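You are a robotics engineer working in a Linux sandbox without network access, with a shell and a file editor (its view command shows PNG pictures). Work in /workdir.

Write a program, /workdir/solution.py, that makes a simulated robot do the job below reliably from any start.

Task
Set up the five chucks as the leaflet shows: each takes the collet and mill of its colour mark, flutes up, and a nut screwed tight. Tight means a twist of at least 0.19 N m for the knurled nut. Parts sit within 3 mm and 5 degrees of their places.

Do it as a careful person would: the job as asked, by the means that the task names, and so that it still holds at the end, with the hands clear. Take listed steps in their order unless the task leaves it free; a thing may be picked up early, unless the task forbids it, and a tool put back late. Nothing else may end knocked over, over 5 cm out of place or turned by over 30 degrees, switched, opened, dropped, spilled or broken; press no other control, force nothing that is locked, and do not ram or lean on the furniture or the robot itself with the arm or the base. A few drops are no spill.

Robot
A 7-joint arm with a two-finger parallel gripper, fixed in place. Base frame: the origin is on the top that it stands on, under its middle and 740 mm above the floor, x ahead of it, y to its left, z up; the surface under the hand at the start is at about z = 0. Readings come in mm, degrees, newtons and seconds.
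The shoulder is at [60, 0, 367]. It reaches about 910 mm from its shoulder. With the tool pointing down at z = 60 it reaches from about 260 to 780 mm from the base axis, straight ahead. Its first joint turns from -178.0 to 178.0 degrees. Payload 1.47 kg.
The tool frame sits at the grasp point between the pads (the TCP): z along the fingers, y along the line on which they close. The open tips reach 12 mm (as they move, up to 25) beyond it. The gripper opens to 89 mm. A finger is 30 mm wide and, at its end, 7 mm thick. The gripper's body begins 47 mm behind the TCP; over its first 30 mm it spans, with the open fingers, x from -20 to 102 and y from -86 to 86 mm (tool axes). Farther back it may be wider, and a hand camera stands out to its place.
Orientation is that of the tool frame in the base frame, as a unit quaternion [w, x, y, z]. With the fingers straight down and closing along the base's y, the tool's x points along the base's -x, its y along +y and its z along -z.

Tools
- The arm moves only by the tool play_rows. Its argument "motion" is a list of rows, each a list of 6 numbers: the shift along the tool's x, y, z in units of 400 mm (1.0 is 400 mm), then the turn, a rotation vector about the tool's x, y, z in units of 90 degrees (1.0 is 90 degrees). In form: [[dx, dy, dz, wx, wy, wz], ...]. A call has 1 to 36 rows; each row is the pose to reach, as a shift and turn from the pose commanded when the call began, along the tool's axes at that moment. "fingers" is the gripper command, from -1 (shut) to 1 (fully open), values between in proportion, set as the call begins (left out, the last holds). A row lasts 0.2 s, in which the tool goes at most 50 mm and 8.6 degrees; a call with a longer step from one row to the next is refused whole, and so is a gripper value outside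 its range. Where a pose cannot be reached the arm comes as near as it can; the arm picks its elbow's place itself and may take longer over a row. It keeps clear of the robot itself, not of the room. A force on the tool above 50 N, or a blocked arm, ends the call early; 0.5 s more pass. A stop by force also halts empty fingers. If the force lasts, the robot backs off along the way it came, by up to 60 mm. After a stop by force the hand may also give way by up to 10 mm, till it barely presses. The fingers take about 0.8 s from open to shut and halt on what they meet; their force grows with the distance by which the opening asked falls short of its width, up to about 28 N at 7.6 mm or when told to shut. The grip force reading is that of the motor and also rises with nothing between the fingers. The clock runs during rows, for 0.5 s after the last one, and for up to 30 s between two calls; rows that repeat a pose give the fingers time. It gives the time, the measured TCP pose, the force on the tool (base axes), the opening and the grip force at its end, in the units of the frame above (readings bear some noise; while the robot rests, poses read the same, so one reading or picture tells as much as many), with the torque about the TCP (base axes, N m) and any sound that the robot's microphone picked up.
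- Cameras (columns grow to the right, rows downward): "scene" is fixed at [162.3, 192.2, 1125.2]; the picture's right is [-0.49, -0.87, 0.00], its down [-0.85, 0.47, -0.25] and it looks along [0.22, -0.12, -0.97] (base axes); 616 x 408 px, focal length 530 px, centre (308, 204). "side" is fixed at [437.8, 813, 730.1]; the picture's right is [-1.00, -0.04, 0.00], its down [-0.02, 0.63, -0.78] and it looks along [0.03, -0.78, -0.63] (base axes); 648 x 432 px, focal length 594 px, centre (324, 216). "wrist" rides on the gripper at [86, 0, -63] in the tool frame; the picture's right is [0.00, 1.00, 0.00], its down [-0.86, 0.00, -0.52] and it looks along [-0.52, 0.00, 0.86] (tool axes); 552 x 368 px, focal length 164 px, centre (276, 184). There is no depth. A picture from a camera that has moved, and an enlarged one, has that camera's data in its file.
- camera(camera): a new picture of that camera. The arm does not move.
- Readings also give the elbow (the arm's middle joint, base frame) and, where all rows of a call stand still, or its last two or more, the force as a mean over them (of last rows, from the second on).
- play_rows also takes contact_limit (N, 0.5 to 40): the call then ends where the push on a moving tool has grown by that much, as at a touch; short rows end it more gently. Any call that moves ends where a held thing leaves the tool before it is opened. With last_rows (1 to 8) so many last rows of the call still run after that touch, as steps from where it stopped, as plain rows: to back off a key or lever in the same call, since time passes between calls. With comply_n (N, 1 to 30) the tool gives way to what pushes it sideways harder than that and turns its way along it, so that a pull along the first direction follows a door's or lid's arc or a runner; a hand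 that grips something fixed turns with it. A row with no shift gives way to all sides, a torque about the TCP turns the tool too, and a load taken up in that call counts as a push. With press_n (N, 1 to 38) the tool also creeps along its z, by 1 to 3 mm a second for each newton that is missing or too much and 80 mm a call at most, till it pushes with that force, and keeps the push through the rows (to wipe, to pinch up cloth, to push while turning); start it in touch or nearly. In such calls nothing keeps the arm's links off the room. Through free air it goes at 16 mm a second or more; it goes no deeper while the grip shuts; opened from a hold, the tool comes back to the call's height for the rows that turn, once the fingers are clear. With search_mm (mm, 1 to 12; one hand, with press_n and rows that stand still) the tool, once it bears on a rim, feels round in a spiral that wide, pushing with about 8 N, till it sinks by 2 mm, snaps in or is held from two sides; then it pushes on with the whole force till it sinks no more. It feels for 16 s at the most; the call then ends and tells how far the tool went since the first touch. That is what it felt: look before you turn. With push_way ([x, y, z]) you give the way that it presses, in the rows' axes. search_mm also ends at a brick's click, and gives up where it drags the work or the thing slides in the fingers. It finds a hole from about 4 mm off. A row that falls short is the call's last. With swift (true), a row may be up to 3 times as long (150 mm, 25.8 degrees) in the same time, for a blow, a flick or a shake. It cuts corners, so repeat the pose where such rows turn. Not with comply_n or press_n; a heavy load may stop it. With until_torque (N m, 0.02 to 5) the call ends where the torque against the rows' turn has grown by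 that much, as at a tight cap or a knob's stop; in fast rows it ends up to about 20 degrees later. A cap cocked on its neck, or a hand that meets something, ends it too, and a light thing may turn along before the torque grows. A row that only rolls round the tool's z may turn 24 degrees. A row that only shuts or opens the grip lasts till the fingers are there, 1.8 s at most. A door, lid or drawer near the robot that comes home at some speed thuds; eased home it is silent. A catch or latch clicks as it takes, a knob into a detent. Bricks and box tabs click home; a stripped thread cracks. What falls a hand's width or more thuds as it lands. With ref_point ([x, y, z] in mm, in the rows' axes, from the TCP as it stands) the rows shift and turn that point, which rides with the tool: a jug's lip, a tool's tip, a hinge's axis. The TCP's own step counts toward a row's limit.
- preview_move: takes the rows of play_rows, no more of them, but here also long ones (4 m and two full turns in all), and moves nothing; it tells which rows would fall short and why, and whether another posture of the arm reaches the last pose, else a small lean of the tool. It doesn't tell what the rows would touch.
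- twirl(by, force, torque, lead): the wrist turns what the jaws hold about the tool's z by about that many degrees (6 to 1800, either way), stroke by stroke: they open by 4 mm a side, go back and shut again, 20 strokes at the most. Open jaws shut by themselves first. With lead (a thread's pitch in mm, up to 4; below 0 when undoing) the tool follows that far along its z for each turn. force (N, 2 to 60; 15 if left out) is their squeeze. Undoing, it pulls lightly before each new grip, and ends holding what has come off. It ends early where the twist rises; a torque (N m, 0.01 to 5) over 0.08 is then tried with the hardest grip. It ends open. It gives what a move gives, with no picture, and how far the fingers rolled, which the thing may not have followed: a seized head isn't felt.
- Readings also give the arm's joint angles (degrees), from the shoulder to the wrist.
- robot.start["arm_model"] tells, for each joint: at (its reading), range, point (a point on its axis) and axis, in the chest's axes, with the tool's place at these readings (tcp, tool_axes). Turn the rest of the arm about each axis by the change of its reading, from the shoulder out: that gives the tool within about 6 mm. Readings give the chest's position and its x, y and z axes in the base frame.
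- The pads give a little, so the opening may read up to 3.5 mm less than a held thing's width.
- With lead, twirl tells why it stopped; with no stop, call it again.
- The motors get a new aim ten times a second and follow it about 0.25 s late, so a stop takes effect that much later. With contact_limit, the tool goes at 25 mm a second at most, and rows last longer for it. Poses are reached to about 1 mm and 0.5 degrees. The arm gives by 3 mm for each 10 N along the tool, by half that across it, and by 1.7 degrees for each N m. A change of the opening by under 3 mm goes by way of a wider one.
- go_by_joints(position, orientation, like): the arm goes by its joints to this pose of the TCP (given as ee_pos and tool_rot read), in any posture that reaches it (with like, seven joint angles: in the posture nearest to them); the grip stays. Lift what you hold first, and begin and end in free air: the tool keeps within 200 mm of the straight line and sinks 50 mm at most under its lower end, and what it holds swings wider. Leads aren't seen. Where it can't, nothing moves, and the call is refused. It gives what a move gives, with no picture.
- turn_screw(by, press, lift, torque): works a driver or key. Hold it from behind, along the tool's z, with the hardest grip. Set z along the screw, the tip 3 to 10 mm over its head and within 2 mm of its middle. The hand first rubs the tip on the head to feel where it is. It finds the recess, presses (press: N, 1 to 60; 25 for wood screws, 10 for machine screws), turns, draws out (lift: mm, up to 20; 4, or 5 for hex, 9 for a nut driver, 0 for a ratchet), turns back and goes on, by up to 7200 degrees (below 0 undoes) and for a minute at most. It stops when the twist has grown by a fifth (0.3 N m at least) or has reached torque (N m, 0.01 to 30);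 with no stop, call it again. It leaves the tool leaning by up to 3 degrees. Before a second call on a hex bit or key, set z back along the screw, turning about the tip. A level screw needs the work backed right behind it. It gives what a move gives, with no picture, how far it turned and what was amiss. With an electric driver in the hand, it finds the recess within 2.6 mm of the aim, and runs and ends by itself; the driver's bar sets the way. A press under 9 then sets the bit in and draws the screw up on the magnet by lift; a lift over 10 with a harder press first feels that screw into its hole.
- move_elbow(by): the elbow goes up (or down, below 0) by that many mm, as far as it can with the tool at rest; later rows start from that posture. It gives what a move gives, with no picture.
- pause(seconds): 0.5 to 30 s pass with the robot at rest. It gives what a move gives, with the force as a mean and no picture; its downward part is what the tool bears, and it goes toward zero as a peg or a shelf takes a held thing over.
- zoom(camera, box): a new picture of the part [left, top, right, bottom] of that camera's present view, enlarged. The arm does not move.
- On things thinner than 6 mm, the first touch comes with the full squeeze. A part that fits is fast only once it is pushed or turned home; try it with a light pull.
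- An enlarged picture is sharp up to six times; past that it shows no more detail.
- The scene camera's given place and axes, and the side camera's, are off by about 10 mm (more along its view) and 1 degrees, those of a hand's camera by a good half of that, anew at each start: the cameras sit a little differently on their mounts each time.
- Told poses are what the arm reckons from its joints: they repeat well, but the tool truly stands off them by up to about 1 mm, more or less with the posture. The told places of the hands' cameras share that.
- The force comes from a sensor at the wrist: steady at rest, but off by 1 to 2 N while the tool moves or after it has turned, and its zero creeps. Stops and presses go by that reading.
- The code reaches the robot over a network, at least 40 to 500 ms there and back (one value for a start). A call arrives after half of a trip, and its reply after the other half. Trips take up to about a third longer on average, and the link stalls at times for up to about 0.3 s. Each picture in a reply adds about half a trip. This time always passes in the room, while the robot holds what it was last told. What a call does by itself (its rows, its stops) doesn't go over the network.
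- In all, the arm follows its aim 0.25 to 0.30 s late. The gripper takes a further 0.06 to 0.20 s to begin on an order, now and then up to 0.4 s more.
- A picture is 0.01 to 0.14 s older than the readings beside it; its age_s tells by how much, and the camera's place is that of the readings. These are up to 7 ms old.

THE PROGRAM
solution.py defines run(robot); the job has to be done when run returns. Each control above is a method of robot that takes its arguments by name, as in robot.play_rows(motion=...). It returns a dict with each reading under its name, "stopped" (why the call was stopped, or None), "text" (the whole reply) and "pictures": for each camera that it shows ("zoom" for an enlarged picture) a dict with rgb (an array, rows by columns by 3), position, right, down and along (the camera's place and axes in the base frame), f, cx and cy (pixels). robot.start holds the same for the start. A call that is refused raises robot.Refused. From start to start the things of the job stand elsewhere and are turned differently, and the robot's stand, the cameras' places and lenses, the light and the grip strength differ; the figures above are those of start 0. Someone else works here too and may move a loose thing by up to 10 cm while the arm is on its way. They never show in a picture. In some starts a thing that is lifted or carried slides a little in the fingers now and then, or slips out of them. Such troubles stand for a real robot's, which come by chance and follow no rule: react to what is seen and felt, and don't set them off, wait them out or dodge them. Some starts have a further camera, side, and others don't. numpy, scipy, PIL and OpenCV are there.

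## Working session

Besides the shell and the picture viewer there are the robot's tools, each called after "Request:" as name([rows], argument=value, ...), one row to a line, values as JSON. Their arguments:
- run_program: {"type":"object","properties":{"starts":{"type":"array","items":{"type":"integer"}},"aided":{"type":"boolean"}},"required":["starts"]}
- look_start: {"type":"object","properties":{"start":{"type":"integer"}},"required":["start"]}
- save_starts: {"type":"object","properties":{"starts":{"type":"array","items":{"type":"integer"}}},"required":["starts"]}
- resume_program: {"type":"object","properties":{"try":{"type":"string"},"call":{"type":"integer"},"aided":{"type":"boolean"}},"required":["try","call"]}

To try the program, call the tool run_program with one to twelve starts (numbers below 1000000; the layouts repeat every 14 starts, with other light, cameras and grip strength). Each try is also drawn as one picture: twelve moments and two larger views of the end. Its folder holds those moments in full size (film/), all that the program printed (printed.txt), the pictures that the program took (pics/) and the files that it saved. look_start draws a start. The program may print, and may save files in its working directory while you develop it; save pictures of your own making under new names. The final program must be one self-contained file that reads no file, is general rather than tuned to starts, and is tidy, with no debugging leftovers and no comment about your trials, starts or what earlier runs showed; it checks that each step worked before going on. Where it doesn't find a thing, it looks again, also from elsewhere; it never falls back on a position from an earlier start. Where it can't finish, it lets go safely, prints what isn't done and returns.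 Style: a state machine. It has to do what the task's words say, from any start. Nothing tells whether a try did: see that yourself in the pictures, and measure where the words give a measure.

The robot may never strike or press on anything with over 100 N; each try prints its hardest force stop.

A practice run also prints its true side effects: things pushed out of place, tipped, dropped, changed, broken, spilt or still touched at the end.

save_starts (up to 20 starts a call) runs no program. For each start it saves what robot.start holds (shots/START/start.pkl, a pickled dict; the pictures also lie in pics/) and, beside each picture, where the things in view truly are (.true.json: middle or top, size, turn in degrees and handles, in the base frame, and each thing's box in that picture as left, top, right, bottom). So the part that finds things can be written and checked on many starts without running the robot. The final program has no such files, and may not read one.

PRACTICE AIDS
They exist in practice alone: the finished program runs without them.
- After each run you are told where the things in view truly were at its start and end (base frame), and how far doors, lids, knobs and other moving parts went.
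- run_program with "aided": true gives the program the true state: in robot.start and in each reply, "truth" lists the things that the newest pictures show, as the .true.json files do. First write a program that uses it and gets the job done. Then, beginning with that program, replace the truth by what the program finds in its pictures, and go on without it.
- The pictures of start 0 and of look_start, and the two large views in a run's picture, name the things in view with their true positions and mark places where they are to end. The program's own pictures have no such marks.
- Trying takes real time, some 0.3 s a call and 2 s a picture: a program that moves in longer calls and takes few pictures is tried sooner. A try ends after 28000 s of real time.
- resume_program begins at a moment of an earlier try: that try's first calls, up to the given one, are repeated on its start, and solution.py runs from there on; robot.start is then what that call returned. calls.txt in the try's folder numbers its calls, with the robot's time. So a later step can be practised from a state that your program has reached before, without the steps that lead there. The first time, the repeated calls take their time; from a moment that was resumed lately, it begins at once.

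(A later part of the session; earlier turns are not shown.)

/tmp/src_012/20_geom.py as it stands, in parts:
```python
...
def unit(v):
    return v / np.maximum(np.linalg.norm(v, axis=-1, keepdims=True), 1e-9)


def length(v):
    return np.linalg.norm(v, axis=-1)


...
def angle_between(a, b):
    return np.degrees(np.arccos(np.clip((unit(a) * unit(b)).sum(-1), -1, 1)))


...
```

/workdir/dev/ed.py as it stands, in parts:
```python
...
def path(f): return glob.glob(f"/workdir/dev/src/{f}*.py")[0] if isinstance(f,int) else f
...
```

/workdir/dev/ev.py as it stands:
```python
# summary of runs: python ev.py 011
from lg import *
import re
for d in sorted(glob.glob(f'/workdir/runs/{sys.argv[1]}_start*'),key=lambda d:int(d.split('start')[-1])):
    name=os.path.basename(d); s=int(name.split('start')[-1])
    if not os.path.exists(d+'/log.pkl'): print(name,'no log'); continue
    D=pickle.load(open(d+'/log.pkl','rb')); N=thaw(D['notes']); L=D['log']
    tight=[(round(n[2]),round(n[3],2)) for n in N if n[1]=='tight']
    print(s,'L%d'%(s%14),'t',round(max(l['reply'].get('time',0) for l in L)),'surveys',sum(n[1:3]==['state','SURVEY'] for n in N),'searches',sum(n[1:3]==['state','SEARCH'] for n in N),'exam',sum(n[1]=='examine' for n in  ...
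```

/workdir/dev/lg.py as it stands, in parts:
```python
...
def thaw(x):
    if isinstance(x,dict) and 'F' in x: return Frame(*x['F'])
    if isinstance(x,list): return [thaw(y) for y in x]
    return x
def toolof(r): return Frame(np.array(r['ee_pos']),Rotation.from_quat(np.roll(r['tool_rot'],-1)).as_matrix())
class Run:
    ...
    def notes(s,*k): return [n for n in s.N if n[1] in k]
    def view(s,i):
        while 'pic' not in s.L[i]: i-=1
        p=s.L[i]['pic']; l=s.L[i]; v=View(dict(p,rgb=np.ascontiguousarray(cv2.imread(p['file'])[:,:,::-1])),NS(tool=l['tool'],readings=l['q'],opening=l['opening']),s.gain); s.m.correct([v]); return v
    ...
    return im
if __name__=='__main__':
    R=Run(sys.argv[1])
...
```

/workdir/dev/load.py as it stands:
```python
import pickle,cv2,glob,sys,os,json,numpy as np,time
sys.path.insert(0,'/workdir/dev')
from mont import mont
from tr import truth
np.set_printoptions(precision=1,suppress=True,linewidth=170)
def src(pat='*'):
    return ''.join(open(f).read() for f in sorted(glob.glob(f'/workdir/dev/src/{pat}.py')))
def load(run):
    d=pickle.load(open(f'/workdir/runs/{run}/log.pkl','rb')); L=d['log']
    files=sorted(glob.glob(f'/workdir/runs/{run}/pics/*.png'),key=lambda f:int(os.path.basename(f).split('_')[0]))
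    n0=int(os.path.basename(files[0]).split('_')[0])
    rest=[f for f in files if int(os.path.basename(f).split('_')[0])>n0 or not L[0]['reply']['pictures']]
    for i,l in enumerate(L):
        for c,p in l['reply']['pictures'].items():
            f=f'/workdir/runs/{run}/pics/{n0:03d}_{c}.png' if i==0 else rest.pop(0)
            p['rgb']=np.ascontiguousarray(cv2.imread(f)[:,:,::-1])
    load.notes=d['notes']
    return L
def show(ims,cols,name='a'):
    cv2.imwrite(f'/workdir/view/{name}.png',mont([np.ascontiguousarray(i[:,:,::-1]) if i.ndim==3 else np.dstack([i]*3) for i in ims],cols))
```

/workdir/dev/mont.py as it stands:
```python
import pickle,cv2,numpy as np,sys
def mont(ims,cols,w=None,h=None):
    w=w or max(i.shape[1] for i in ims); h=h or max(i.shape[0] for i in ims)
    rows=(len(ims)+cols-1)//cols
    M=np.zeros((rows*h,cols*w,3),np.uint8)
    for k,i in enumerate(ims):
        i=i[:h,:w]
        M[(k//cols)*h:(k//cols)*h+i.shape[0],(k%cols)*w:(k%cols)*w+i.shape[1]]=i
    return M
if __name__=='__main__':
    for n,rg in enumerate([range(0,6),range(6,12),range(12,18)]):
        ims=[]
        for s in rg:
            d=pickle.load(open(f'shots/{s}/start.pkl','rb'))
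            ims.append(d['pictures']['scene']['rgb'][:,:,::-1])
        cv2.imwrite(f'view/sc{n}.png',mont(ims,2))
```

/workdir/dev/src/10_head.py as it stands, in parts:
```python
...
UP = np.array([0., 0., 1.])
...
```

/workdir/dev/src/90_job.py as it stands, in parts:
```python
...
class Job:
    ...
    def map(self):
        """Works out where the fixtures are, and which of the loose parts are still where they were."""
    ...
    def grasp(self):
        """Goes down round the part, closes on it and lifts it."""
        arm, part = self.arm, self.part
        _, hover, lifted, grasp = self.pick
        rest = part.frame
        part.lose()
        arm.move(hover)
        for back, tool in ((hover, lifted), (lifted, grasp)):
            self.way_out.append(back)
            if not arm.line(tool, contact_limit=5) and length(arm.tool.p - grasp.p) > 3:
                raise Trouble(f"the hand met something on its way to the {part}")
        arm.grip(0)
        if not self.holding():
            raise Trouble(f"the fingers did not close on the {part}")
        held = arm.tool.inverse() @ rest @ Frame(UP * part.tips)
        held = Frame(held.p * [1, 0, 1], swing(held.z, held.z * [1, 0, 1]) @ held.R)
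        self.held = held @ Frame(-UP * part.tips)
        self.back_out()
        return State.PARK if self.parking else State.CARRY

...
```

```bash
cd /workdir/dev; cat src/50_vision.py; awk '{print $4}' ../runs/014_start127/calls.txt | tail -120 | cut -c1 | tr -d '\n'
```

```text
# ------------------------------------------------------------------ vision

WRIST_CAMERA = Frame(np.array([86., 0., -63.4]), rot(1, -31.15) @ rot(2, 90))
MAT_COLOUR = np.array([88, 110, 90], np.float32)
ANY = (-2, -1, 998, 999)
# In a picture balanced on the mat: the hue, how far from it a shade is full and where it
# has faded, then saturation and value, each as: begins, full, still full, faded.
SHADES = {
    "red": (0, 9, 16, (.3, .5, 2, 3), (20, 40, 998, 999)),
    "yellow": (52, 8, 16, (.3, .5, 2, 3), (25, 150, 998, 999)),
    "green": (119, 15, 25, (.29, .44, 2, 3), (14, 28, 998, 999)),
    "blue": (228, 14, 24, (.3, .5, 2, 3), (20, 40, 998, 999)),
    "white": (0, 180, 181, (-2, -1, .13, .17), (115, 140, 998, 999)),
    "pale": (0, 180, 181, (-2, -1, .1, .15), (55, 150, 998, 999)),
    "cream": (38, 15, 25, (-2, -1, .27, .35), (55, 150, 998, 999)),
    "wood": (25, 9, 12, (.2, .3, 2, 3), (20, 30, 998, 999)),
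    "mat": (126, 25, 38, (.1, .15, .33, .41), (24, 36, 998, 999)),
    "black": (0, 180, 181, ANY, (-2, -1, 22, 36)),
    "grey": (0, 180, 181, (-2, -1, .1, .16), (-2, -1, 110, 140)),
    "slate": (245, 60, 80, (-2, -1, .3, .4), (-2, -1, 70, 100)),
}
DARK = "black grey slate"


def shade_of(colour):
    return "pale cream" if colour == "white" else colour


def mat_pixels(rgb):
    r, g, b = np.moveaxis(rgb + 1, -1, 0)
    green = 2 * g / (r + b)
    return (g > 40) & (green > 1.12) & (green < 1.45) & (g > 1.04 * np.maximum(r, b))


class Mount:
    """Corrects the wrist camera's told poses.

    error holds the camera's shift and turn on the hand, then the errors of the joints' readings.
    """
    SPREAD = np.repeat([6, .7, .12], [3, 3, 7])

    def __init__(self):
        self.error = np.zeros(len(self.SPREAD))
        self.offsets = []

    def compare(self, camera, tool):
        self.offsets.append(camera.p - tool.point(WRIST_CAMERA.p))

    def on_hand(self):
        return WRIST_CAMERA @ Frame(self.error[:3], turn(self.error[3:6]))

    def true(self, view, error):
        told = view.told.moved(-np.mean(self.offsets, 0))
        return drift(view.readings, error[6:]) @ told @ Frame(error[:3], turn(error[3:6]))

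    def correct(self, views):
        for view in views:
            view.camera = self.true(view, self.error)
            view.tool = view.camera @ self.on_hand().inverse()


class View:
    """A picture, balanced on the mat's colour, with the camera that took it; that may ride on an arm."""

    def __init__(self, picture, arm=None, gain=1.):
        u, _, vt = np.linalg.svd(np.c_[picture["right"], picture["down"], picture["along"]])
        self.camera = self.told = Frame(np.array(picture["position"], float), u @ vt)
        self.focal, self.centre = picture["f"], np.array([picture["cx"], picture["cy"]]) - .5
        self.tool, self.readings, self.opening = (arm.tool, arm.readings, arm.opening) if arm else (None,) * 3
        self.masks = {}
        rgb = cv2.GaussianBlur(np.asarray(picture["rgb"], np.float32), (0, 0), .7)
        mat = rgb[mat_pixels(rgb)]
        self.gain = MAT_COLOUR / np.median(mat, 0) if mat.size > .12 * rgb.size else gain
        self.rgb = rgb * np.float32(self.gain)

    def project(self, points, camera=None):
        v = (camera or self.camera).local(points)
        return self.centre + self.focal * v[..., :2] / np.maximum(v[..., 2:], 1e-3)

    def on_level(self, pixels, z):
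        """Where the rays through these pixels meet the height z."""
        camera, slope = self.camera, (pixels - self.centre) / self.focal
        rays = slope @ camera.R[:, :2].T + camera.z
        return camera.p + rays * (z - camera.p[2]) / np.minimum(rays[..., 2:], -1e-3)

    @cached_property
    def tones(self):
        return np.log(self.rgb + 20)

    @cached_property
    def hsv(self):
        return np.moveaxis(cv2.cvtColor(self.rgb, cv2.COLOR_RGB2HSV), -1, 0)

    def mask(self, shades):
        """How fully each pixel has one of the shades, which are named in one string."""
        if shades not in self.masks:
            hue, saturation, value = self.hsv
            mask = np.zeros(hue.shape, np.float32)
            for middle, full, faded, saturations, values in (SHADES[name] for name in shades.split()):
                share = (np.interp(np.abs(wrap(hue - middle)), (full, faded), (1, 0))
                         * np.interp(saturation, saturations, (0, 1, 1, 0)) * np.interp(value, values, (0, 1, 1, 0)))
                np.maximum(mask, share, out=mask)
            self.masks[shades] = mask
        return self.masks[shades]

    @cached_property
    def past_hand(self):
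        """1 where the hand does not fill the picture."""
        free = np.ones(self.rgb.shape[:2], np.float32)
        if self.tool:
            half, tip = self.opening / 2, tip_reach(self.opening)
            pieces = [grid((-24, 24), (-56, 56), (-44, -75))]
            for side in (np.ones(2), -np.ones(2)):
                root = grid((-17, 17), side * (half, half + 17), (tip - 11, tip - 40))
                pieces += [grid((-16, 16), side * (half - .5, half + 8.5), (tip + 1.5, tip - 40)), root,
                           np.r_[root[1::2], grid((-20, 20), side * (10, 66 + half / 2), (-48, -75))]]
            for piece in pieces:
                self.blot(free, self.tool.points(piece))
        return free

    def blot(self, image, points):
        """Clears an image of this view's size within the outline of the points."""
        if (self.camera.local(points)[:, 2] > 0).any():
            corners = np.clip(self.project(points), -2e4, 2e4)
            cv2.fillConvexPoly(image, cv2.convexHull(corners.astype(np.int32)), 0)

    def change(self, former):
        """How fully each pixel differs from a former view that was taken from the same place."""
        pixels = former.project(self.on_level(np.indices(self.rgb.shape[1::-1]).T, 20))
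        low, high = (sample(bound(former.tones, np.ones((3, 3))), pixels) for bound in (cv2.erode, cv2.dilate))
        tones = self.tones - np.median(self.tones - (low + high) / 2, (0, 1))
        change = np.interp(np.maximum(low - tones, tones - high).max(-1), (.12, .3), (0, 1))
        return np.float32(change * (sample(former.past_hand, pixels) > .99))

    def sees(self, points, screens=()):
        """1 for points within the picture that neither the hand nor a screen hides."""
        seen = sample(self.past_hand, self.project(points))
        for screen in screens:
            seen = seen * ~hides(screen, self.camera.p, points)
        return seen

    def shows(self, shades, points):
        return sample(self.mask(shades), self.project(points))


class Eyes:
    """Takes pictures with the wrist camera."""

    def __init__(self, arm):
        self.arm, self.mount, self.gain = arm, Mount(), 1.
        self.lens = self.view(arm.robot.start["pictures"]["wrist"])
        self.size = np.array(self.lens.rgb.shape[1::-1])

    def view(self, picture):
        view = View(picture, self.arm, self.gain)
        self.mount.compare(view.told, self.arm.told)
        self.mount.correct([view])
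        return view

    def whole(self):
        view = self.view(self.arm.robot.camera(camera="wrist")["pictures"]["wrist"])
        self.gain = view.gain
        return view

    def zoom(self, middle, share):
        """The part of the picture round middle that is this share of it wide and high."""
        middle = np.clip(middle, share / 2, 1 - share / 2)
        box = np.r_[(middle - share / 2) * self.size, (middle + share / 2) * self.size]
        return self.view(self.arm.robot.zoom(camera="wrist", box=[round(v) for v in box.tolist()])["pictures"]["zoom"])

    def on(self, points, margin=0.):
        """As large a picture as takes in these points, with a margin round them."""
        points = (points[:, None] + circle(margin, 0, 8)).reshape(-1, 3)
        camera = self.arm.tool @ self.mount.on_hand()
        places = np.clip(self.lens.project(points, camera) / self.size, 0, 1)
        return self.zoom((places.min(0) + places.max(0)) / 2, max(np.ptp(places, axis=0).max(), 1 / 6))


def sample(image, pixels):
    """The image's values at the pixels, which may lie between its own; 0 outside it."""
    flat = np.clip(pixels.reshape(-1, 2), -9, 9999).astype(np.float32)
    sheet = np.pad(flat, ((0, -len(flat) % 1024), (0, 0))).reshape(-1, 1024, 2)
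    values = cv2.remap(image, sheet, None, cv2.INTER_LINEAR).reshape((-1,) + image.shape[2:])
    return values[:len(flat)].reshape(pixels.shape[:-1] + image.shape[2:])


def hides(solid, eye, points):
    """Whether the box round a solid lies between the eye and the points."""
    start = solid.frame.local(eye)
    ray = solid.frame.local(points) - start + 1e-9
    enter, leave = 0., 1.
    for k in range(3):
        a, b = ((bound[k] - start[..., k]) / ray[..., k] for bound in (solid.low, solid.high))
        enter, leave = np.maximum(enter, np.minimum(a, b)), np.minimum(leave, np.maximum(a, b))
    return enter < leave


def votes(views, shades, points, screens=()):
    """For each shade and point, the share of the views of the point that show the shade."""
    shown, seen = 0., .2
    for view in views:
        pixels, in_sight = view.project(points), view.sees(points, screens)
        shown = shown + in_sight * np.array([sample(view.mask(shade), pixels) for shade in shades])
        seen = seen + in_sight
    return shown / seen


def flat_frames(poses):
    return Frame(np.c_[poses[:, :2], np.zeros(len(poses))], rot(2, poses[:, 2]))


def match(views, pattern, frames, screens=()):
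    """How well a pattern, a list of shades, points and weight, fits at each frame."""
    return sum(weight * votes(views, [shades], frames.points(points), screens)[0].mean(-1)
               for shades, points, weight in pattern)


def search(score, poses, steps, keep=30, rounds=7):
    """Narrows poses (x, y, yaw) down to the best frame; gives it with its score."""
    moves = grid(*[(-1, 0, 1)] * 3) * steps
    for k in range(rounds):
        scores = np.concatenate([score(flat_frames(poses[i:i + 2000])) for i in range(0, len(poses), 2000)])
        best = poses[np.argsort(-scores)[:keep]]
        poses = np.unique((best[:, None] + moves * .55 ** (k + 1)).reshape(-1, 3).round(3), axis=0)
    return Frame.flat(*best[0]), scores.max()


def blobs(view, shades, z, least, most):
    """The middles, at height z, of the patches of these shades whose area is in range."""
    mask = (view.mask(shades) * view.past_hand).astype(np.uint8)
    _, _, stats, middles = cv2.connectedComponentsWithStats(mask)
    places = view.on_level(middles[1:], z)
    areas = stats[1:, cv2.CC_STAT_AREA] * (view.camera.local(places)[:, 2] / view.focal) ** 2
    return places[(areas > least) & (areas < most)]


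class Edge(NamedTuple):
    """Points along a thing's edge, points just inside them, and the inside's shade.

    The shade may also be "lighter", "darker" or "any".
    """
    points: np.ndarray
    along: np.ndarray
    inside: np.ndarray
    shade: str


def trace(view, frame, edge, reach, screens):
    """Finds an edge in a view within reach mm: gives pixels, normals and which hold."""
    points = frame.points(edge.points)
    pixels = view.project(points)
    normals = unit(view.project(frame.points(edge.points + .2 * edge.along)) - pixels)[:, ::-1] * [1, -1]
    inward = view.project(frame.points(edge.inside)) - pixels
    normals *= np.where((normals * inward).sum(1) > 0, -1, 1)[:, None]
    scale = view.focal / max(view.camera.local(points.mean(0))[2], 40)
    span = np.ceil(max(reach * scale, 2)) + 3
    offsets = np.arange(-span, span + .1, .5)
    probes = pixels[:, None] + offsets[:, None] * normals[:, None]
    rgb = sample(view.rgb, probes)
    if edge.shade in ("lighter", "darker", "any"):
        level = np.log(rgb.max(-1) + 12) * (-1 if edge.shade == "darker" else 1)
    else:
        level = sample(view.mask(edge.shade), probes)
    step = level[:, :-10] - level[:, 10:]
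    step = np.clip(np.abs(step) if edge.shade == "any" else step, 0, 1)
    slope = length(rgb[:, 7:-3] - rgb[:, 3:-7])
    free = sample(view.past_hand, probes) > .99
    strength = slope * step * (free[:, :-10] & free[:, 10:])
    rows = np.arange(len(pixels))
    best = np.clip((strength * (1 - .4 * np.abs(offsets[5:-5]) / span)).argmax(1), 1, strength.shape[1] - 2)
    before, peak, after = (slope[rows, best + k] for k in (-1, 0, 1))
    shift = offsets[best + 5] + .5 * np.clip(.5 * (after - before) / np.maximum(2 * peak - before - after, 1e-3), -1, 1)
    seen = view.sees(points, screens) > .99
    return pixels + shift[:, None] * normals, normals, seen, seen & (strength[rows, best] > .6), scale


def align(start, spread, sightings, reaches, screens=()):
    """Adjusts parameters, from start and within about spread of zero, until edges fit.

    sightings(parameters) lists view, camera, frame and a maker of edges. Gives the
    parameters and the share of the edge points in sight that fit.
    """
    values = np.array(start, float)
    for reach in reaches:
        traced = [[(edge.points, *trace(view, frame, edge, reach, screens)) for edge in edges()]
                  for view, _, frame, edges in sightings(values)]

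        def misses(trial):
            return np.concatenate([((view.project(frame.points(points), camera) - pixels) * normals).sum(1)[found]
                                   for (view, camera, frame, _), lines in zip(sightings(trial), traced)
                                   for points, pixels, normals, _, found, _ in lines])

        lines = sum(traced, [])
        scale = np.mean([line[-1] for line in lines])
        soft = max(.7, reach * scale / 4)

        def residuals(trial):
            miss = misses(trial) / soft
            return np.r_[np.sign(miss) * np.sqrt(np.log1p(miss ** 2)), trial / spread]

        values = least_squares(residuals, values, x_scale=spread, max_nfev=12, method="trf").x
    in_sight = sum(line[3].sum() for line in lines)
    least = .25 * max(sum(len(line[0]) for line in lines) for lines in traced)
    return values, (np.abs(misses(values)) < max(1., .35 * scale)).sum() / max(in_sight, least)


pppgpppppzzpppppppzpgzppppppggzzpppppppzpggzppppppppgzggzggzgpczzgczzgczzgczzggczzgzgzgggzggggzgzggzgzgzgzgzgzgzgzgzgzgz
```

```bash
cd /workdir/dev; cat > tr.py <<'E'
# trace: python tr.py run from to [name-substring...]: states, troubles, and changes in truth
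from lg import *
def fmt(x):
    if isinstance(x,Frame): return '%s/%d'%(x.p.round(1).tolist(),angle_between(x.z,UP))
    if isinstance(x,(float,np.floating)): return '%.2f'%x
    if isinstance(x,np.ndarray): return str(x.round(0).astype(int).tolist())
    if isinstance(x,list): return '..'
    return str(x).replace(' of the ',' ').replace(' chuck','')
if __name__=='__main__':
    R=Run(sys.argv[1]); a,b=int(sys.argv[2]),int(sys.argv[3]); names=sys.argv[4].split(',') if len(sys.argv)>4 else []
    kinds=sys.argv[5].split(',') if len(sys.argv)>5 else ['state','trouble']
    last={}
    for i in range(a,min(b,len(R.L))):
        for n in R.notes(*kinds):
            if n[0]==i: print(i,*map(fmt,n[1+(n[1]=='state'):]),end=' | ' if n[1]=='state' else '\n')
        if 'pic' in R.L[i]:
            for t in R.L[i]['reply'].get('truth',[]) or []:
                if any(w in t['name'] for w in names):
                    key=t['name']; c=np.r_[t['centre'],t['tilt']]
                    if all(np.abs(c-o).max()>2.5 for o in last.get(key,[])[-(6 if 'nut' in key else 1):]):
                        print('\n  T',i,key,c.astype(int).tolist()); last.setdefault(key,[]).append(c)
E
python - <<'E'
from lg import *
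R=Run('014_128'); print([(n[0],n[2]) for n in R.notes('state') if 'mill of the green' in n[3] or ('nut of the green' in n[3] and n[2]!='TIGHTEN')]); print(R.notes('trouble'))
E
python tr.py 014_128 0 600 green-b trouble
```

```text
Traceback (most recent call last):
  File "<stdin>", line 1, in <module>
  File "/workdir/dev/lg.py", line 1, in <module>
    from load import *
  File "/workdir/dev/load.py", line 4, in <module>
    from tr import truth
ImportError: cannot import name 'truth' from 'tr' (/workdir/dev/tr.py)
Traceback (most recent call last):
  File "/workdir/dev/tr.py", line 2, in <module>
    from lg import *
  File "/workdir/dev/lg.py", line 1, in <module>
    from load import *
  File "/workdir/dev/load.py", line 4, in <module>
    from tr import truth
ImportError: cannot import name 'truth' from 'tr' (/workdir/dev/tr.py)
```

```bash
cd /workdir/dev; mv tr.py trc.py; cat load.py; grep -l "truth(" *.py | tr '\n' ' '; grep -h "truth(" *.py | head -3 | cut -c1-160
```

```text
import pickle,cv2,glob,sys,os,json,numpy as np,time
sys.path.insert(0,'/workdir/dev')
from mont import mont
from tr import truth
np.set_printoptions(precision=1,suppress=True,linewidth=170)
def src(pat='*'):
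    return ''.join(open(f).read() for f in sorted(glob.glob(f'/workdir/dev/src/{pat}.py')))
def load(run):
    d=pickle.load(open(f'/workdir/runs/{run}/log.pkl','rb')); L=d['log']
    files=sorted(glob.glob(f'/workdir/runs/{run}/pics/*.png'),key=lambda f:int(os.path.basename(f).split('_')[0]))
    n0=int(os.path.basename(files[0]).split('_')[0])
    rest=[f for f in files if int(os.path.basename(f).split('_')[0])>n0 or not L[0]['reply']['pictures']]
    for i,l in enumerate(L):
        for c,p in l['reply']['pictures'].items():
            f=f'/workdir/runs/{run}/pics/{n0:03d}_{c}.png' if i==0 else rest.pop(0)
            p['rgb']=np.ascontiguousarray(cv2.imread(f)[:,:,::-1])
    load.notes=d['notes']
    return L
def show(ims,cols,name='a'):
    cv2.imwrite(f'/workdir/view/{name}.png',mont([np.ascontiguousarray(i[:,:,::-1]) if i.ndim==3 else np.dstack([i]*3) for i in ims],cols))
t1.py t2.py t3.py v1.py     print(s,'leaf',lf.p[:2],yaw(lf),'%.2f rack %.2f tray %.2f block %.2f'%(s1,s2,s3,s4),b.p[:2]-truth(s)[0]['centre'][:2],yaw(b)-truth(s)[0]['yaw'],''.join(o[0]
    T=truth(s)+[dict(name='green-topped collet',centre=[532,-70,20])]
        V,m=views(f'008_start{s}',(0,1)); B=Bench(V); T=truth(s)[0]
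```

```bash
cd /workdir/dev; sed -i '/from tr import truth/d' load.py
python - <<'E'
from lg import *
R=Run('014_128'); print([(n[0],n[2]) for n in R.notes('state') if 'mill of the green' in n[3] or ('nut of the green' in n[3] and n[2]!='TIGHTEN')]); print(R.notes('trouble'))
E
python trc.py 014_128 0 600 green-b trouble
```

```text
[(191, 'APPROACH'), (194, 'GRASP'), (200, 'CARRY'), (202, 'INSERT'), (208, 'VERIFY'), (209, 'CHOOSE'), (349, 'APPROACH'), (353, 'GRASP'), (360, 'CARRY'), (360, 'RECOVER'), (362, 'RECHECK'), (366, 'CHOOSE'), (366, 'APPROACH'), (369, 'GRASP'), (375, 'CARRY'), (378, 'INSERT'), (409, 'VERIFY'), (410, 'CHOOSE')]
[[109, 'trouble', 'CARRY', 'the collet of the yellow chuck has left the fingers (on purpose)'], [241, 'trouble', 'CARRY', 'the mill of the yellow chuck has left the fingers (on purpose)'], [284, 'trouble', 'APPROACH', 'the nut of the yellow chuck rests otherwise than was thought'], [360, 'trouble', 'CARRY', 'the nut of the green chuck has left the fingers'], [517, 'trouble', 'CARRY', 'a move by the joints ended early']]

  T 0 green-banded mill [731, -328, 51, 0]
109 trouble CARRY the collet yellow has left the fingers (on purpose)

  T 201 green-banded mill [378, -254, 138, 15]

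  T 211 green-banded mill [397, -273, 77, 32]
241 trouble CARRY the mill yellow has left the fingers (on purpose)

  T 244 green-banded mill [433, -357, 8, 90]
284 trouble APPROACH the nut yellow rests otherwise than was thought
360 trouble CARRY the nut green has left the fingers
517 trouble CARRY a move by the joints ended early
```

```bash
cd /workdir/dev; python lg.py 014_128 193 212 | cut -c1-230; python trc.py 014_128 190 212 green-b held,aim,foot,option,locate; python - <<'E'
from lg import *
R=Run('014_128'); ims=[]
for i in (193,201,202,211):
    v=R.view(i); im=v.rgb.clip(0,255).astype(np.uint8); ims.append(cv2.resize(im,(552,368)))
show(ims,2)
E
```

```text
193 zoom {'box': [220, 147, 322, 215]} -> 
  # ['state', 'GRASP', 'mill of the green chuck']
194 play_rows {'m': (1, [-0.9, 1.0, -0.2, -0.0, 0.0, 0.0])} ->  [719.7, -322.9, 174.8] F [-0.1, -0.1, 0.3] o 28.0 [-25.  57.  -2.  59.   2.  54.  -1.]
195 play_rows {'contact_limit': 5, 'm': (2, [0.0, -0.0, 60.0, 0.0, 0.0, 0.0])} ->  [729.0, -327.1, 115.9] F [0.3, 0.0, 0.0] o 28.0 [-25.  66.  -2.  53.   2.  52.  -1.]
196 play_rows {'contact_limit': 5, 'm': (1, [-5.6, -0.0, 31.5, 0.0, 0.0, 0.0])} ->  [728.6, -327.9, 84.2] F [0.1, -0.3, -0.2] o 28.0 [-25.  69.  -2.  52.   2.  49.  -1.]
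197 play_rows {'fingers': -1.0, 'm': (1, [0.0, 0.0, 0.0, 0.0, 0.0, 0.0])} ->  [728.5, -326.9, 84.1] F [-0.1, -0.3, -0.3] o 16.0 [-25.  69.  -2.  52.   2.  49.  -1.]
198 play_rows {'m': (2, [5.6, 0.0, -31.5, 0.0, 0.0, 0.0])} ->  [729.0, -327.5, 117.2] F [0.1, -0.4, -0.8] o 15.6 [-25.  66.  -2.  53.   2.  52.  -1.]
199 play_rows {'m': (3, [0.0, 0.0, -60.0, 0.0, 0.0, 0.0])} ->  [719.4, -322.2, 175.3] F [0.0, 0.2, -2.4] o 15.6 [-25.  57.  -2.  58.   2.  55.  -0.]
  # ['state', 'CARRY', 'mill of the green chuck']
200 go_by_joints {'like': [-33.5, -7.9, -4.6, 151.9, -5.6, 26.2, 15.5]} ->  [368.2, -244.0, 203.1] F [0.7, -0.6, -2.1] o 15.6 [-30.  -8.  -8. 152.  -6.  26.  16.]
201 zoom {'box': [97, 9, 455, 248]} -> 
  # ['state', 'INSERT', 'mill of the green chuck']
202 zoom {'box': [174, 168, 358, 290]} -> 
203 play_rows {'m': (1, [0.0, 0.0, -0.0, 0.0, 0.0, 0.0])} ->  [368.3, -244.1, 203.1] F [0.4, -0.4, -2.7] o 15.6 [-30.  -8.  -8. 152.  -6.  27.  16.]
204 play_rows {'contact_limit': 4, 'm': (2, [-9.5, 0.0, 53.2, 0.0, 0.0, 0.0])} ->  [368.7, -244.3, 203.1] F [0.3, -0.7, -1.8] o 15.6 [-30.  -8.  -8. 152.  -6.  27.  16.] stopped in row 1: the force on the tool changed by as much a
205 play_rows {'press_n': 5, 'search_mm': 4, 'push_way': [-0.1713272974944978, -0.0016771915653210903, 0.9852127405599691], 'm': (10, [0, 0, 0, 0, 0, 0])} ->  [371.5, -245.1, 148.1] F [1.1, -1.4, 0.2] o 15.6 [-30.   2.  -8. 154.  
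206 play_rows {'contact_limit': 4, 'm': (7, [0.4, 0.2, 9.3, 0.2, -1.7, 0.0])} ->  [372.2, -245.9, 143.2] F [2.1, -2.5, -0.8] o 15.6 [-30.   4.  -8. 153.  -8.  13.  18.] stopped in row 6: the force on the tool changed by as much as
207 play_rows {'fingers': -0.4144144144144144, 'm': (1, [0.0, 0.0, 0.0, 0.0, 0.0, 0.0])} ->  [371.3, -245.3, 142.7] F [0.0, 0.1, -0.2] o 26.0 [-31.   4.  -8. 153.  -7.  13.  17.]
  # ['state', 'VERIFY', 'mill of the green chuck']
208 play_rows {'m': (4, [7.4, 2.3, -59.5, 0.4, -0.9, 0.0])} ->  [367.1, -243.6, 202.6] F [-0.1, -0.2, -0.1] o 26.0 [-30.  -8.  -8. 152.  -6.  26.  15.]
  # ['state', 'CHOOSE', 'mill of the green chuck']
  # ['state', 'APPROACH', 'mill of the white chuck']
209 play_rows {'fingers': -0.4144144144144144, 'm': (1, [0.0, 0.0, 0.0, 0.0, 0.0, 0.0])} ->  [367.2, -243.6, 202.6] F [-0.3, 0.2, -0.1] o 26.0 [-30.  -8.  -8. 152.  -6.  26.  15.]
210 go_by_joints {'like': [-28.8, 39.7, -0.6, 94.1, 0.3, 26.2, 0.5]} ->  [656.3, -336.6, 171.7] F [0.2, 0.0, 0.2] o 26.0 [-29.  40.  -1.  94.   1.  26.   0.]
211 zoom {'box': [223, 90, 319, 154]} -> 
191 option -10 0 0 False 6.60
191 option 10 0 0 False 2.63

  T 193 green-banded mill [731, -328, 51, 0]
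194 locate mill green [730.8, -327.5, 5.0]/0 0.92 0.62

  T 201 green-banded mill [378, -254, 138, 15]
203 held mill green [369.6, -245.4, 123.8]/0 [369.6, -245.4, 123.8]/0 0 0.00 0.00
203 aim [-11.6, 0.0, 78.2]/169 [369.9, -245.4, 0.0]/0
205 foot 124.06 62.00
207 foot 64.19 62.00
209 option -20 0 0 False 6.58
209 option 20 0 0 False 3.43

  T 211 green-banded mill [397, -273, 77, 32]
```

View /workdir/view/a.png

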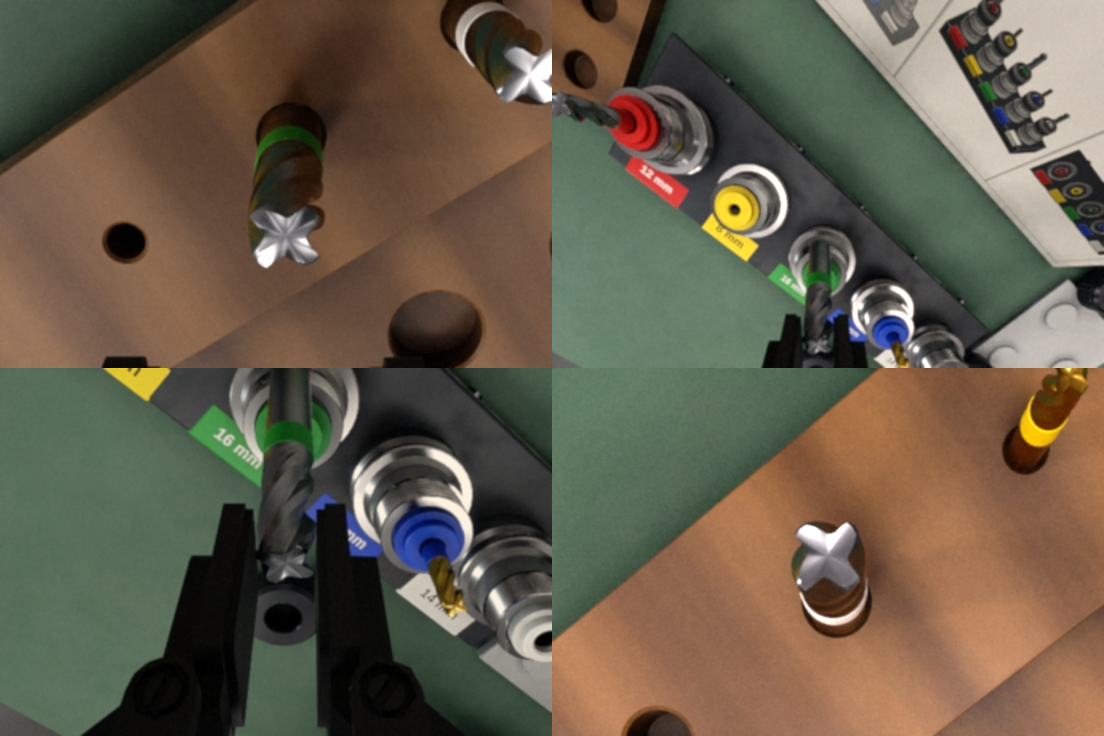

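```bash
cd /workdir/dev; python ev.py 011; python ev.py 013; python ev.py 014; python trc.py 014_131 0 330 white-t trouble,examine,seated,drop | head -50
```

```text
101 L3 t 1228 surveys 3 searches 3 exam 2 feel 0 ref 0 1065/0.30 1073/0.33 1078/0.33 1075/0.30 1076/0.33
102 L4 t 1211 surveys 1 searches 1 exam 0 feel 0 ref 0 1074/0.72 1072/0.32 1081/0.33 1070/0.36 1082/0.34
106 L8 t 1066 surveys 2 searches 2 exam 1 feel 6 ref 0 1074/0.30 1081/0.31 1067/0.30 1071/0.33 1072/0.30
111 L13 t 887 surveys 1 searches 1 exam 0 feel 0 ref 0 1071/0.30 1074/0.32 1078/0.30 1080/0.68 1072/0.32
121 L9 t 1078 surveys 1 searches 1 exam 0 feel 1 ref 0 1076/0.33 1076/0.39 1079/0.34 1076/0.30
122 L10 t 950 surveys 1 searches 1 exam 0 feel 4 ref 0 1077/0.34 1077/0.34 1075/0.35 1082/0.33 1090/0.33
123 L11 t 1066 surveys 1 searches 1 exam 0 feel 2 ref 0 1080/0.32 1066/0.33 1081/0.79 1083/0.30
124 L12 t 920 surveys 1 searches 1 exam 1 feel 0 ref 1 1079/0.34 1071/0.31 1078/0.34 1074/0.33 1072/0.32
126 L0 t 1424 surveys 4 searches 4 exam 14 feel 4 ref 0 1067/0.30
014_start127 no log
128 L2 t 1064 surveys 1 searches 1 exam 4 feel 2 ref 1 1069/0.31 1084/0.36 1069/0.30 1072/0.31 1072/0.32
131 L5 t 2015 surveys 6 searches 12 exam 26 feel 1 ref 7 1083/0.33 1091/0.84 1068/0.32 1080/0.33
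135 L9 t 3545 surveys 8 searches 14 exam 49 feel 0 ref 5 1079/0.34 1071/0.30 1077/0.32 1973/0.30 1075/0.33
137 L11 t 1816 surveys 3 searches 3 exam 13 feel 2 ref 4 1078/0.32 1069/0.30 1079/0.30 1081/0.34 1092/0.66

  T 0 white-topped collet [627, 151, 25, 0]
84 seated red 0.98 0.70 [0, 0, 0]
104 seated blue 1.00 0.79 [1, 0, 0]
124 seated yellow 0.99 0.95 [0, 0, 0]
135 drop collet white [467, 148, 166] 0.93
139 trouble CARRY the collet white has left the fingers (on purpose)

  T 142 white-topped collet [457, 144, 100, 35]
147 examine collet white [448.1, 143.1, 80.5]/0 0.51 0 [417, 140, 64] 3
193 examine collet white [448.7, 142.3, 80.6]/0 0.54 0 [454, 144, 110] 3
200 examine collet white [416.6, 100.8, 32.5]/0 0.25 0 [454, 93, 35] 3
219 examine collet white [447.3, 158.7, 31.7]/0 0.22 0 [443, 218, 10] 3
226 examine collet white [477.7, -340.8, 9.3]/81 0.22 0 [445, -353, 40] 2
250 examine collet white [367.7, 157.6, 98.6]/179 -0.03 0 [324, 207, 10] 3
255 examine collet white [-213.4, 41.7, 62.9]/0 0.37 0 [-157, 13, 34] 2
279 seated green 0.87 0.92 [0, 0, 0]
325 examine collet white [448.2, 143.0, 80.6]/0 0.51 0 [417, 140, 64] 3
```

```bash
cd /workdir/dev; cat > sh.py <<'E'
# python sh.py run i j k ...  (or a-b range of all pictures)
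from lg import *
R=Run(sys.argv[1]); ims=[]; idx=[]
for a in sys.argv[2:]:
    idx+=[i for i in range(*map(int,a.split('-'))) if 'pic' in R.L[i]] if '-' in a else [int(a)]
for i in idx:
    im=cv2.resize(R.view(i).rgb.clip(0,255).astype(np.uint8),(450,300),interpolation=cv2.INTER_AREA); cv2.putText(im,str(i),(5,18),0,.6,(255,0,255),2); ims.append(im)
show(ims,min(3,len(ims)))
E
python sh.py 014_131 141-148 187-194; python trc.py 014_131 330 1000 white-t trouble | head -20;  python trc.py 014_131 147 148 white-t guess; python trc.py 014_131 193 194 white-t guess
```

```text
  T 330 white-topped collet [457, 144, 100, 35]

  T 607 white-topped collet [461, 145, 82, 0]
653 trouble CARRY the mill yellow has left the fingers (on purpose)
694 trouble CARRY a move through free air ended early
753 trouble CARRY the nut yellow has left the fingers (on purpose)
872 trouble CARRY the nut blue has left the fingers (on purpose)
147 guess [448.1, 143.1, 80.5]/0 0.75 0.29 -0.07
147 guess [431.0, 167.4, 109.2]/81 0.49 0.19 -0.10
147 guess [448.2, 142.3, 139.4]/179 0.66 0.20 -0.02
147 guess [451.4, 138.7, 77.8]/9 0.82 0.32 0.02
193 guess [448.7, 142.3, 80.6]/0 0.77 0.33 -0.14
193 guess [455.2, 114.2, 108.5]/81 0.51 0.21 -0.09
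193 guess [449.2, 142.2, 138.7]/179 0.58 0.19 -0.03
193 guess [448.4, 139.9, 80.7]/4 0.76 0.27 -0.09
```

View /workdir/view/a.png

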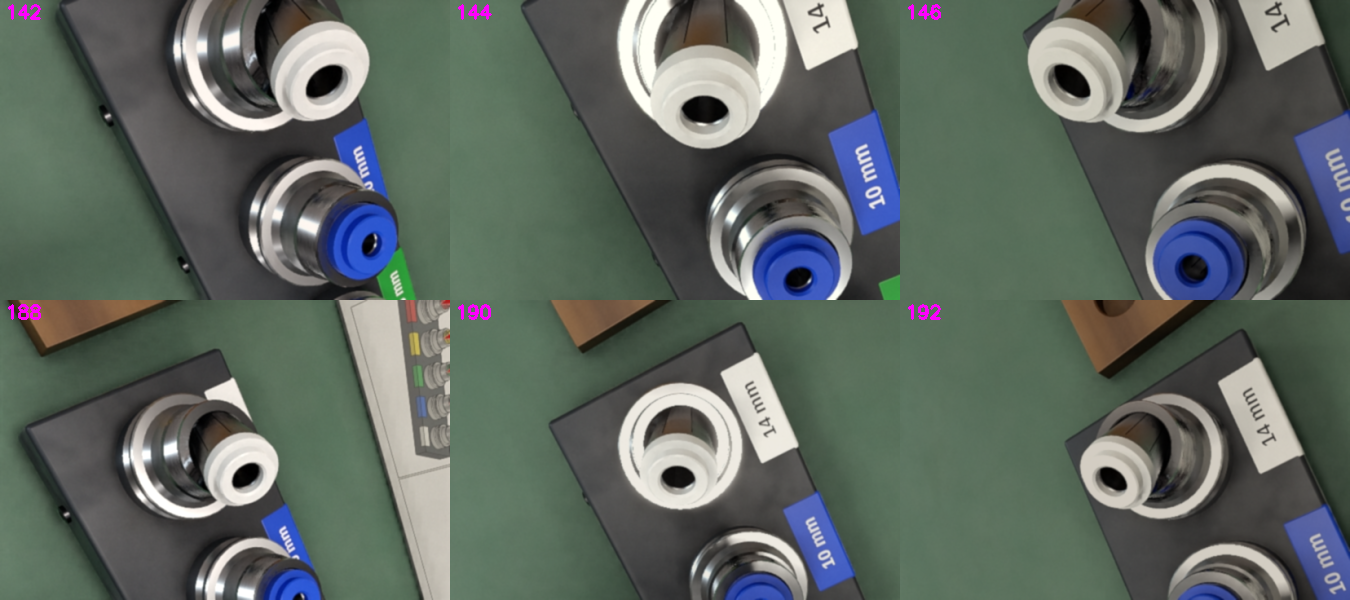

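```bash
cd /workdir/dev; python lg.py 014_126 | head -6; python - <<'E'
from lg import *
R=Run('014_126'); print([(n[0],n[2]) for n in R.notes('state') if 'nut of the blue' in n[3]][:8])
E
python trc.py 014_126 590 700 nut held,aim,foot,option,locate,examine | tail -22
```

```text
[88, 'trouble', 'CARRY', 'the collet of the red chuck has left the fingers (on purpose)']
[110, 'trouble', 'NUDGE', 'the hand cannot get round the collet of the red chuck']
[136, 'trouble', 'CARRY', 'the collet of the white chuck has left the fingers (on purpose)']
[219, 'trouble', 'NUDGE', 'the hand cannot get round the collet of the white chuck']
[312, 'trouble', 'CARRY', 'the collet of the blue chuck has left the fingers (on purpose)']
[511, 'trouble', 'CARRY', 'the mill of the yellow chuck has left the fingers (on purpose)']
[(674, 'APPROACH'), (678, 'GRASP'), (684, 'CARRY'), (686, 'INSERT'), (691, 'RECOVER'), (693, 'CARRY'), (693, 'RECOVER'), (694, 'CARRY')]
609 aim [34.1, 0.0, 58.8]/127 [430.0, 65.4, 62.0]/0
612 foot 68.41 68.52
619 option 0 0 0 False 4.16
624 locate nut yellow [377.0, -386.6, -0.0]/0 1.00 0.73

  T 642 knurled nut [429, 66, 96, 0]
674 option 0 0 0 False 0.35

  T 677 knurled nut [429, 66, 92, 0]
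678 locate nut blue [109.7, -354.6, -0.0]/0 1.00 0.80

  T 685 knurled nut [168, 32, 11, 0]

  T 685 knurled nut [109, -218, 19, 0]

  T 685 knurled nut [195, -190, 19, 0]

  T 685 knurled nut [318, -55, 187, 0]
687 held nut blue [317.8, -54.8, 176.1]/0 [312.3, -51.8, 188.2]/6 7 0.74 0.42
687 aim [6.8, -1.9, 20.4]/173 [318.0, -54.0, 0.0]/0
689 foot 106.27 85.00
691 foot 99.23 85.00
```

```bash
cd /workdir/dev; python sh.py 014_126 685 686; cat > h1.py <<'E'
from lg import *
from collections import defaultdict
D=defaultdict(list)
for d in sorted(sum((glob.glob(f'/workdir/runs/{r}_start*') for r in sys.argv[1:]),[])):
    if not os.path.exists(d+'/log.pkl'): continue
    X=pickle.load(open(d+'/log.pkl','rb')); N=thaw(X['notes']); L=X['log']
    for k,n in enumerate(N):
        if n[1]=='held':
            i=n[0]
            while 'ee_pos' not in L[i]['reply']: i-=1
            T=toolof(L[i]['reply']); xh=unit(T.R[:,0]*[1,1,0]); dp=n[5].p-n[4].p
            feel=any('search_mm' in l['kw'] for l in L[n[0]:n[0]+5])
            D[n[2]].append((dp@xh,dp@T.R[:,1],dp[2],n[7],n[8],feel))
            if feel or n[8]<.5 or length(dp)>2.5: print(d[-12:].replace('start',''),n[0],n[2],n[3],np.round(D[n[2]][-1],2).tolist(),[round(float(m[2])) for m in N[k:k+4] if m[1]=='foot'])
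for k,v in D.items(): print(k,len(v),np.percentile(np.array(v),[5,50,95],axis=0).round(2).tolist())
E
python h1.py 011 013 014
```

```text
011_102 275 nut blue [-2.13, 0.15, -2.45, 0.54, 0.74, 0.0] [84]
011_106 187 collet blue [-4.24, -2.79, -0.67, 0.73, 0.89, 0.0] [74]
011_106 268 mill green [-0.51, -0.95, -0.0, 1.0, 0.56, 1.0] [101, 61]
011_106 290 mill blue [-0.44, -0.8, -0.0, 1.0, 0.59, 1.0] [101, 61]
011_106 312 mill red [0.04, -1.03, -0.0, 1.0, 0.62, 1.0] [102, 62]
011_106 335 nut yellow [0.18, -0.8, -0.0, 0.42, 0.55, 1.0] [93, 86]
011_106 385 nut blue [1.49, -1.0, -0.0, 0.49, 0.57, 1.0] [92, 85]
011_106 593 nut red [-0.77, -1.08, -0.0, 0.55, 0.56, 1.0] [92, 86]
011_111 402 nut yellow [0.37, 0.24, 2.0, 0.78, 0.37, 0.0] [85]
013_121 163 mill red [-0.57, -0.47, -0.0, 1.0, 0.78, 1.0] [101, 62]
013_121 305 nut green [1.26, -0.6, -0.0, 0.51, 0.48, 0.0] [87]
013_122 171 mill red [-0.78, 0.07, -0.0, 1.0, 0.94, 1.0] [101, 61]
013_122 206 mill green [-1.49, 0.2, 0.0, 1.0, 0.84, 1.0] [101, 100]
013_122 215 mill green [-0.7, 0.03, 0.0, 1.0, 0.84, 1.0] [100, 60]
013_122 234 mill white [-0.48, 0.02, -0.0, 0.86, 0.95, 1.0] [101, 61]
013_123 177 mill blue [-0.48, 0.21, -0.0, 1.0, 1.0, 1.0] [99, 61]
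013_123 196 mill green [-0.54, 0.34, -0.0, 1.0, 0.82, 1.0] [102, 62]
013_123 255 nut red [6.31, 1.38, 10.96, 0.64, 0.27, 0.0] [85]
013_123 352 nut blue [-0.92, 0.37, -0.0, 0.74, 0.49, 0.0] [86]
013_124 331 nut blue [1.18, 0.11, -0.0, 0.59, 0.44, 0.0] [86]
013_124 423 nut red [1.4, 0.15, -0.0, 0.68, 0.29, 0.0] [88]
013_124 479 nut green [-2.26, 0.18, -1.74, 0.78, 0.79, 0.0] [85]
014_126 351 collet blue [-5.81, 0.89, 2.36, 0.59, 0.95, 1.0] [95, 84]
014_126 417 collet white [5.56, 0.07, 5.13, 0.4, 0.64, 0.0] [87]
014_126 436 mill red [-0.25, -0.08, -0.0, 1.0, 1.0, 1.0] [102, 61]
014_126 489 mill white [-0.38, -0.02, -0.0, 0.97, 1.0, 1.0] [102, 61]
014_126 609 mill yellow [-1.57, 0.17, -0.0, 0.56, 0.38, 0.0] [68]
014_126 687 nut blue [5.97, -0.6, 12.15, 0.74, 0.42, 1.0] [106, 99]
014_128 185 mill blue [-0.08, 0.18, -0.0, 1.0, 0.89, 1.0] [101, 62]
014_128 203 mill green [0.0, 0.0, 0.0, 0.0, 0.0, 1.0] [124, 64]
014_128 471 nut white [-0.12, 0.09, -0.0, 0.71, 0.47, 0.0] [86]
014_131 634 mill green [-0.57, 0.1, -0.0, 1.0, 0.84, 1.0] [102, 62]
014_131 820 nut yellow [1.77, -0.23, 1.0, 0.65, 0.43, 0.0] [87]
014_135 494 mill yellow [-0.08, 0.42, -0.0, 0.5, 0.47, 0.0] [64]
014_135 534 nut blue [-0.57, -0.28, -4.2, 0.49, 0.8, 0.0] [84]
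014_137 143 collet white [-3.82, -4.86, 2.19, 0.74, 0.81, 1.0] [74, 70]
014_137 266 mill red [-0.49, -0.03, -0.0, 1.0, 0.83, 1.0] [102, 62]
014_137 598 mill white [-1.27, 0.1, -0.0, 0.17, 0.47, 0.0] [69]
collet 63 [[-1.25, -1.12, -0.0, 0.73, 0.51, 0.0], [-0.15, 0.08, -0.0, 0.95, 0.87, 0.0], [0.38, 0.35, 0.0, 1.0, 1.0, 0.0]]
mill 65 [[-1.09, -0.86, -0.0, 0.53, 0.48, 0.0], [-0.38, 0.02, -0.0, 1.0, 0.88, 0.0], [0.16, 0.34, 0.0, 1.0, 1.0, 1.0]]
nut 58 [[-1.82, -0.97, -1.62, 0.44, 0.41, 0.0], [0.01, 0.07, -0.0, 0.63, 0.58, 0.0], [1.71, 0.34, 1.15, 0.76, 0.79, 1.0]]
```

View /workdir/view/a.png

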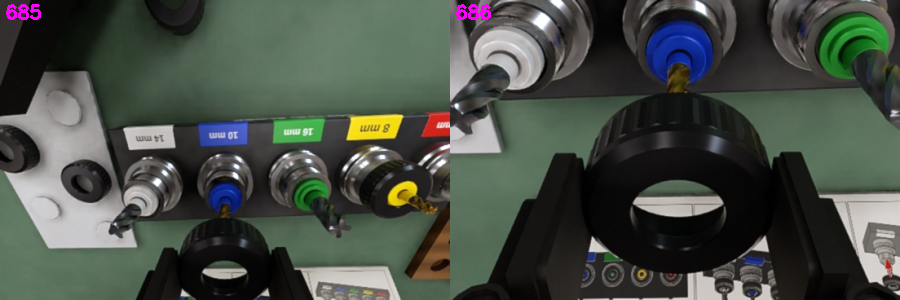

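```bash
cd /workdir/dev; python trc.py 014_135 575 1800 nut trouble,drop,locate,tight | grep -v '^$' | sed 's/knurled nut//;s/the hand met something on its way to/MET/' | cut -c1-110 | head -70
```

```text
578 drop nut green [73, -395, 105] 0.00
582 trouble CARRY the nut green has left the fingers (on purpose)
  T 585  [138, -152, 19, 0]
  T 585  [76, -389, 11, 0]
  T 585  [198, -212, 19, 0]
  T 585  [332, -158, 11, 0]
  T 585  [291, -29, 91, 0]
593 locate nut green [75.6, -388.8, 0.4]/0 1.00 0.84
597 trouble GRASP the fingers did not close on the nut green
  T 602  [41, -329, 11, 0]
610 locate nut red [332.0, -157.3, -0.0]/0 1.00 0.89
  T 618  [468, 142, 187, 0]
  T 619  [138, -152, 19, 0]
650 tight 1071.06 0.30
  T 655  [468, 142, 92, 0]
656 locate nut yellow [197.9, -211.9, 8.0]/0 0.95 0.87
663 trouble CARRY the nut yellow has left the fingers
  T 667  [204, -207, 22, 6]
820 locate nut yellow [40.8, -328.9, 0.2]/0 1.00 0.81
  T 828  [409, 85, 187, 0]
  T 828  [291, -29, 91, 0]
861 tight 1076.76 0.32
  T 865  [409, 85, 92, 0]
866 locate nut white [137.8, -151.5, 8.0]/0 0.89 0.46
872 drop nut white [152, -183, 105] 0.00
876 trouble PARK the nut white has left the fingers (on purpose)
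  T 879  [151, -197, 19, 0]
889 locate nut white [151.3, -196.9, 7.8]/0 0.44 0.58
892 trouble GRASP MET the nut white
1043 locate nut green [151.0, -196.4, 7.9]/0 0.47 0.82
1046 trouble GRASP MET the nut green
1061 locate nut green [151.0, -197.4, 7.9]/0 0.51 0.58
1064 trouble GRASP MET the nut green
1225 locate nut green [150.7, -197.4, 8.2]/0 0.73 0.53
1228 trouble GRASP MET the nut green
1243 locate nut green [151.1, -196.4, 7.9]/0 0.46 0.79
1246 trouble GRASP MET the nut green
1261 locate nut green [150.8, -197.2, 8.1]/0 0.72 0.56
1264 trouble GRASP MET the nut green
1279 locate nut green [150.7, -197.2, 8.2]/0 0.40 0.69
1282 trouble GRASP MET the nut green
  T 1287  [146, -197, 19, 0]
  T 1287  [198, -210, 19, 0]
  T 1287  [468, 142, 92, 0]
1370 locate nut white [197.6, -209.4, 7.8]/0 0.71 0.72
  T 1393  [233, -86, 188, 0]
  T 1393  [291, -29, 91, 0]
  T 1394  [409, 85, 92, 0]
1748 tight 1973.49 0.30
  T 1752  [233, -86, 92, 0]
1753 locate nut green [145.6, -196.1, 7.7]/0 0.67 0.69
  T 1761  [351, 29, 187, 0]
1795 tight 1074.70 0.33
  T 1797  [350, 28, 92, 0]
  T 1797  [468, 142, 92, 0]
```

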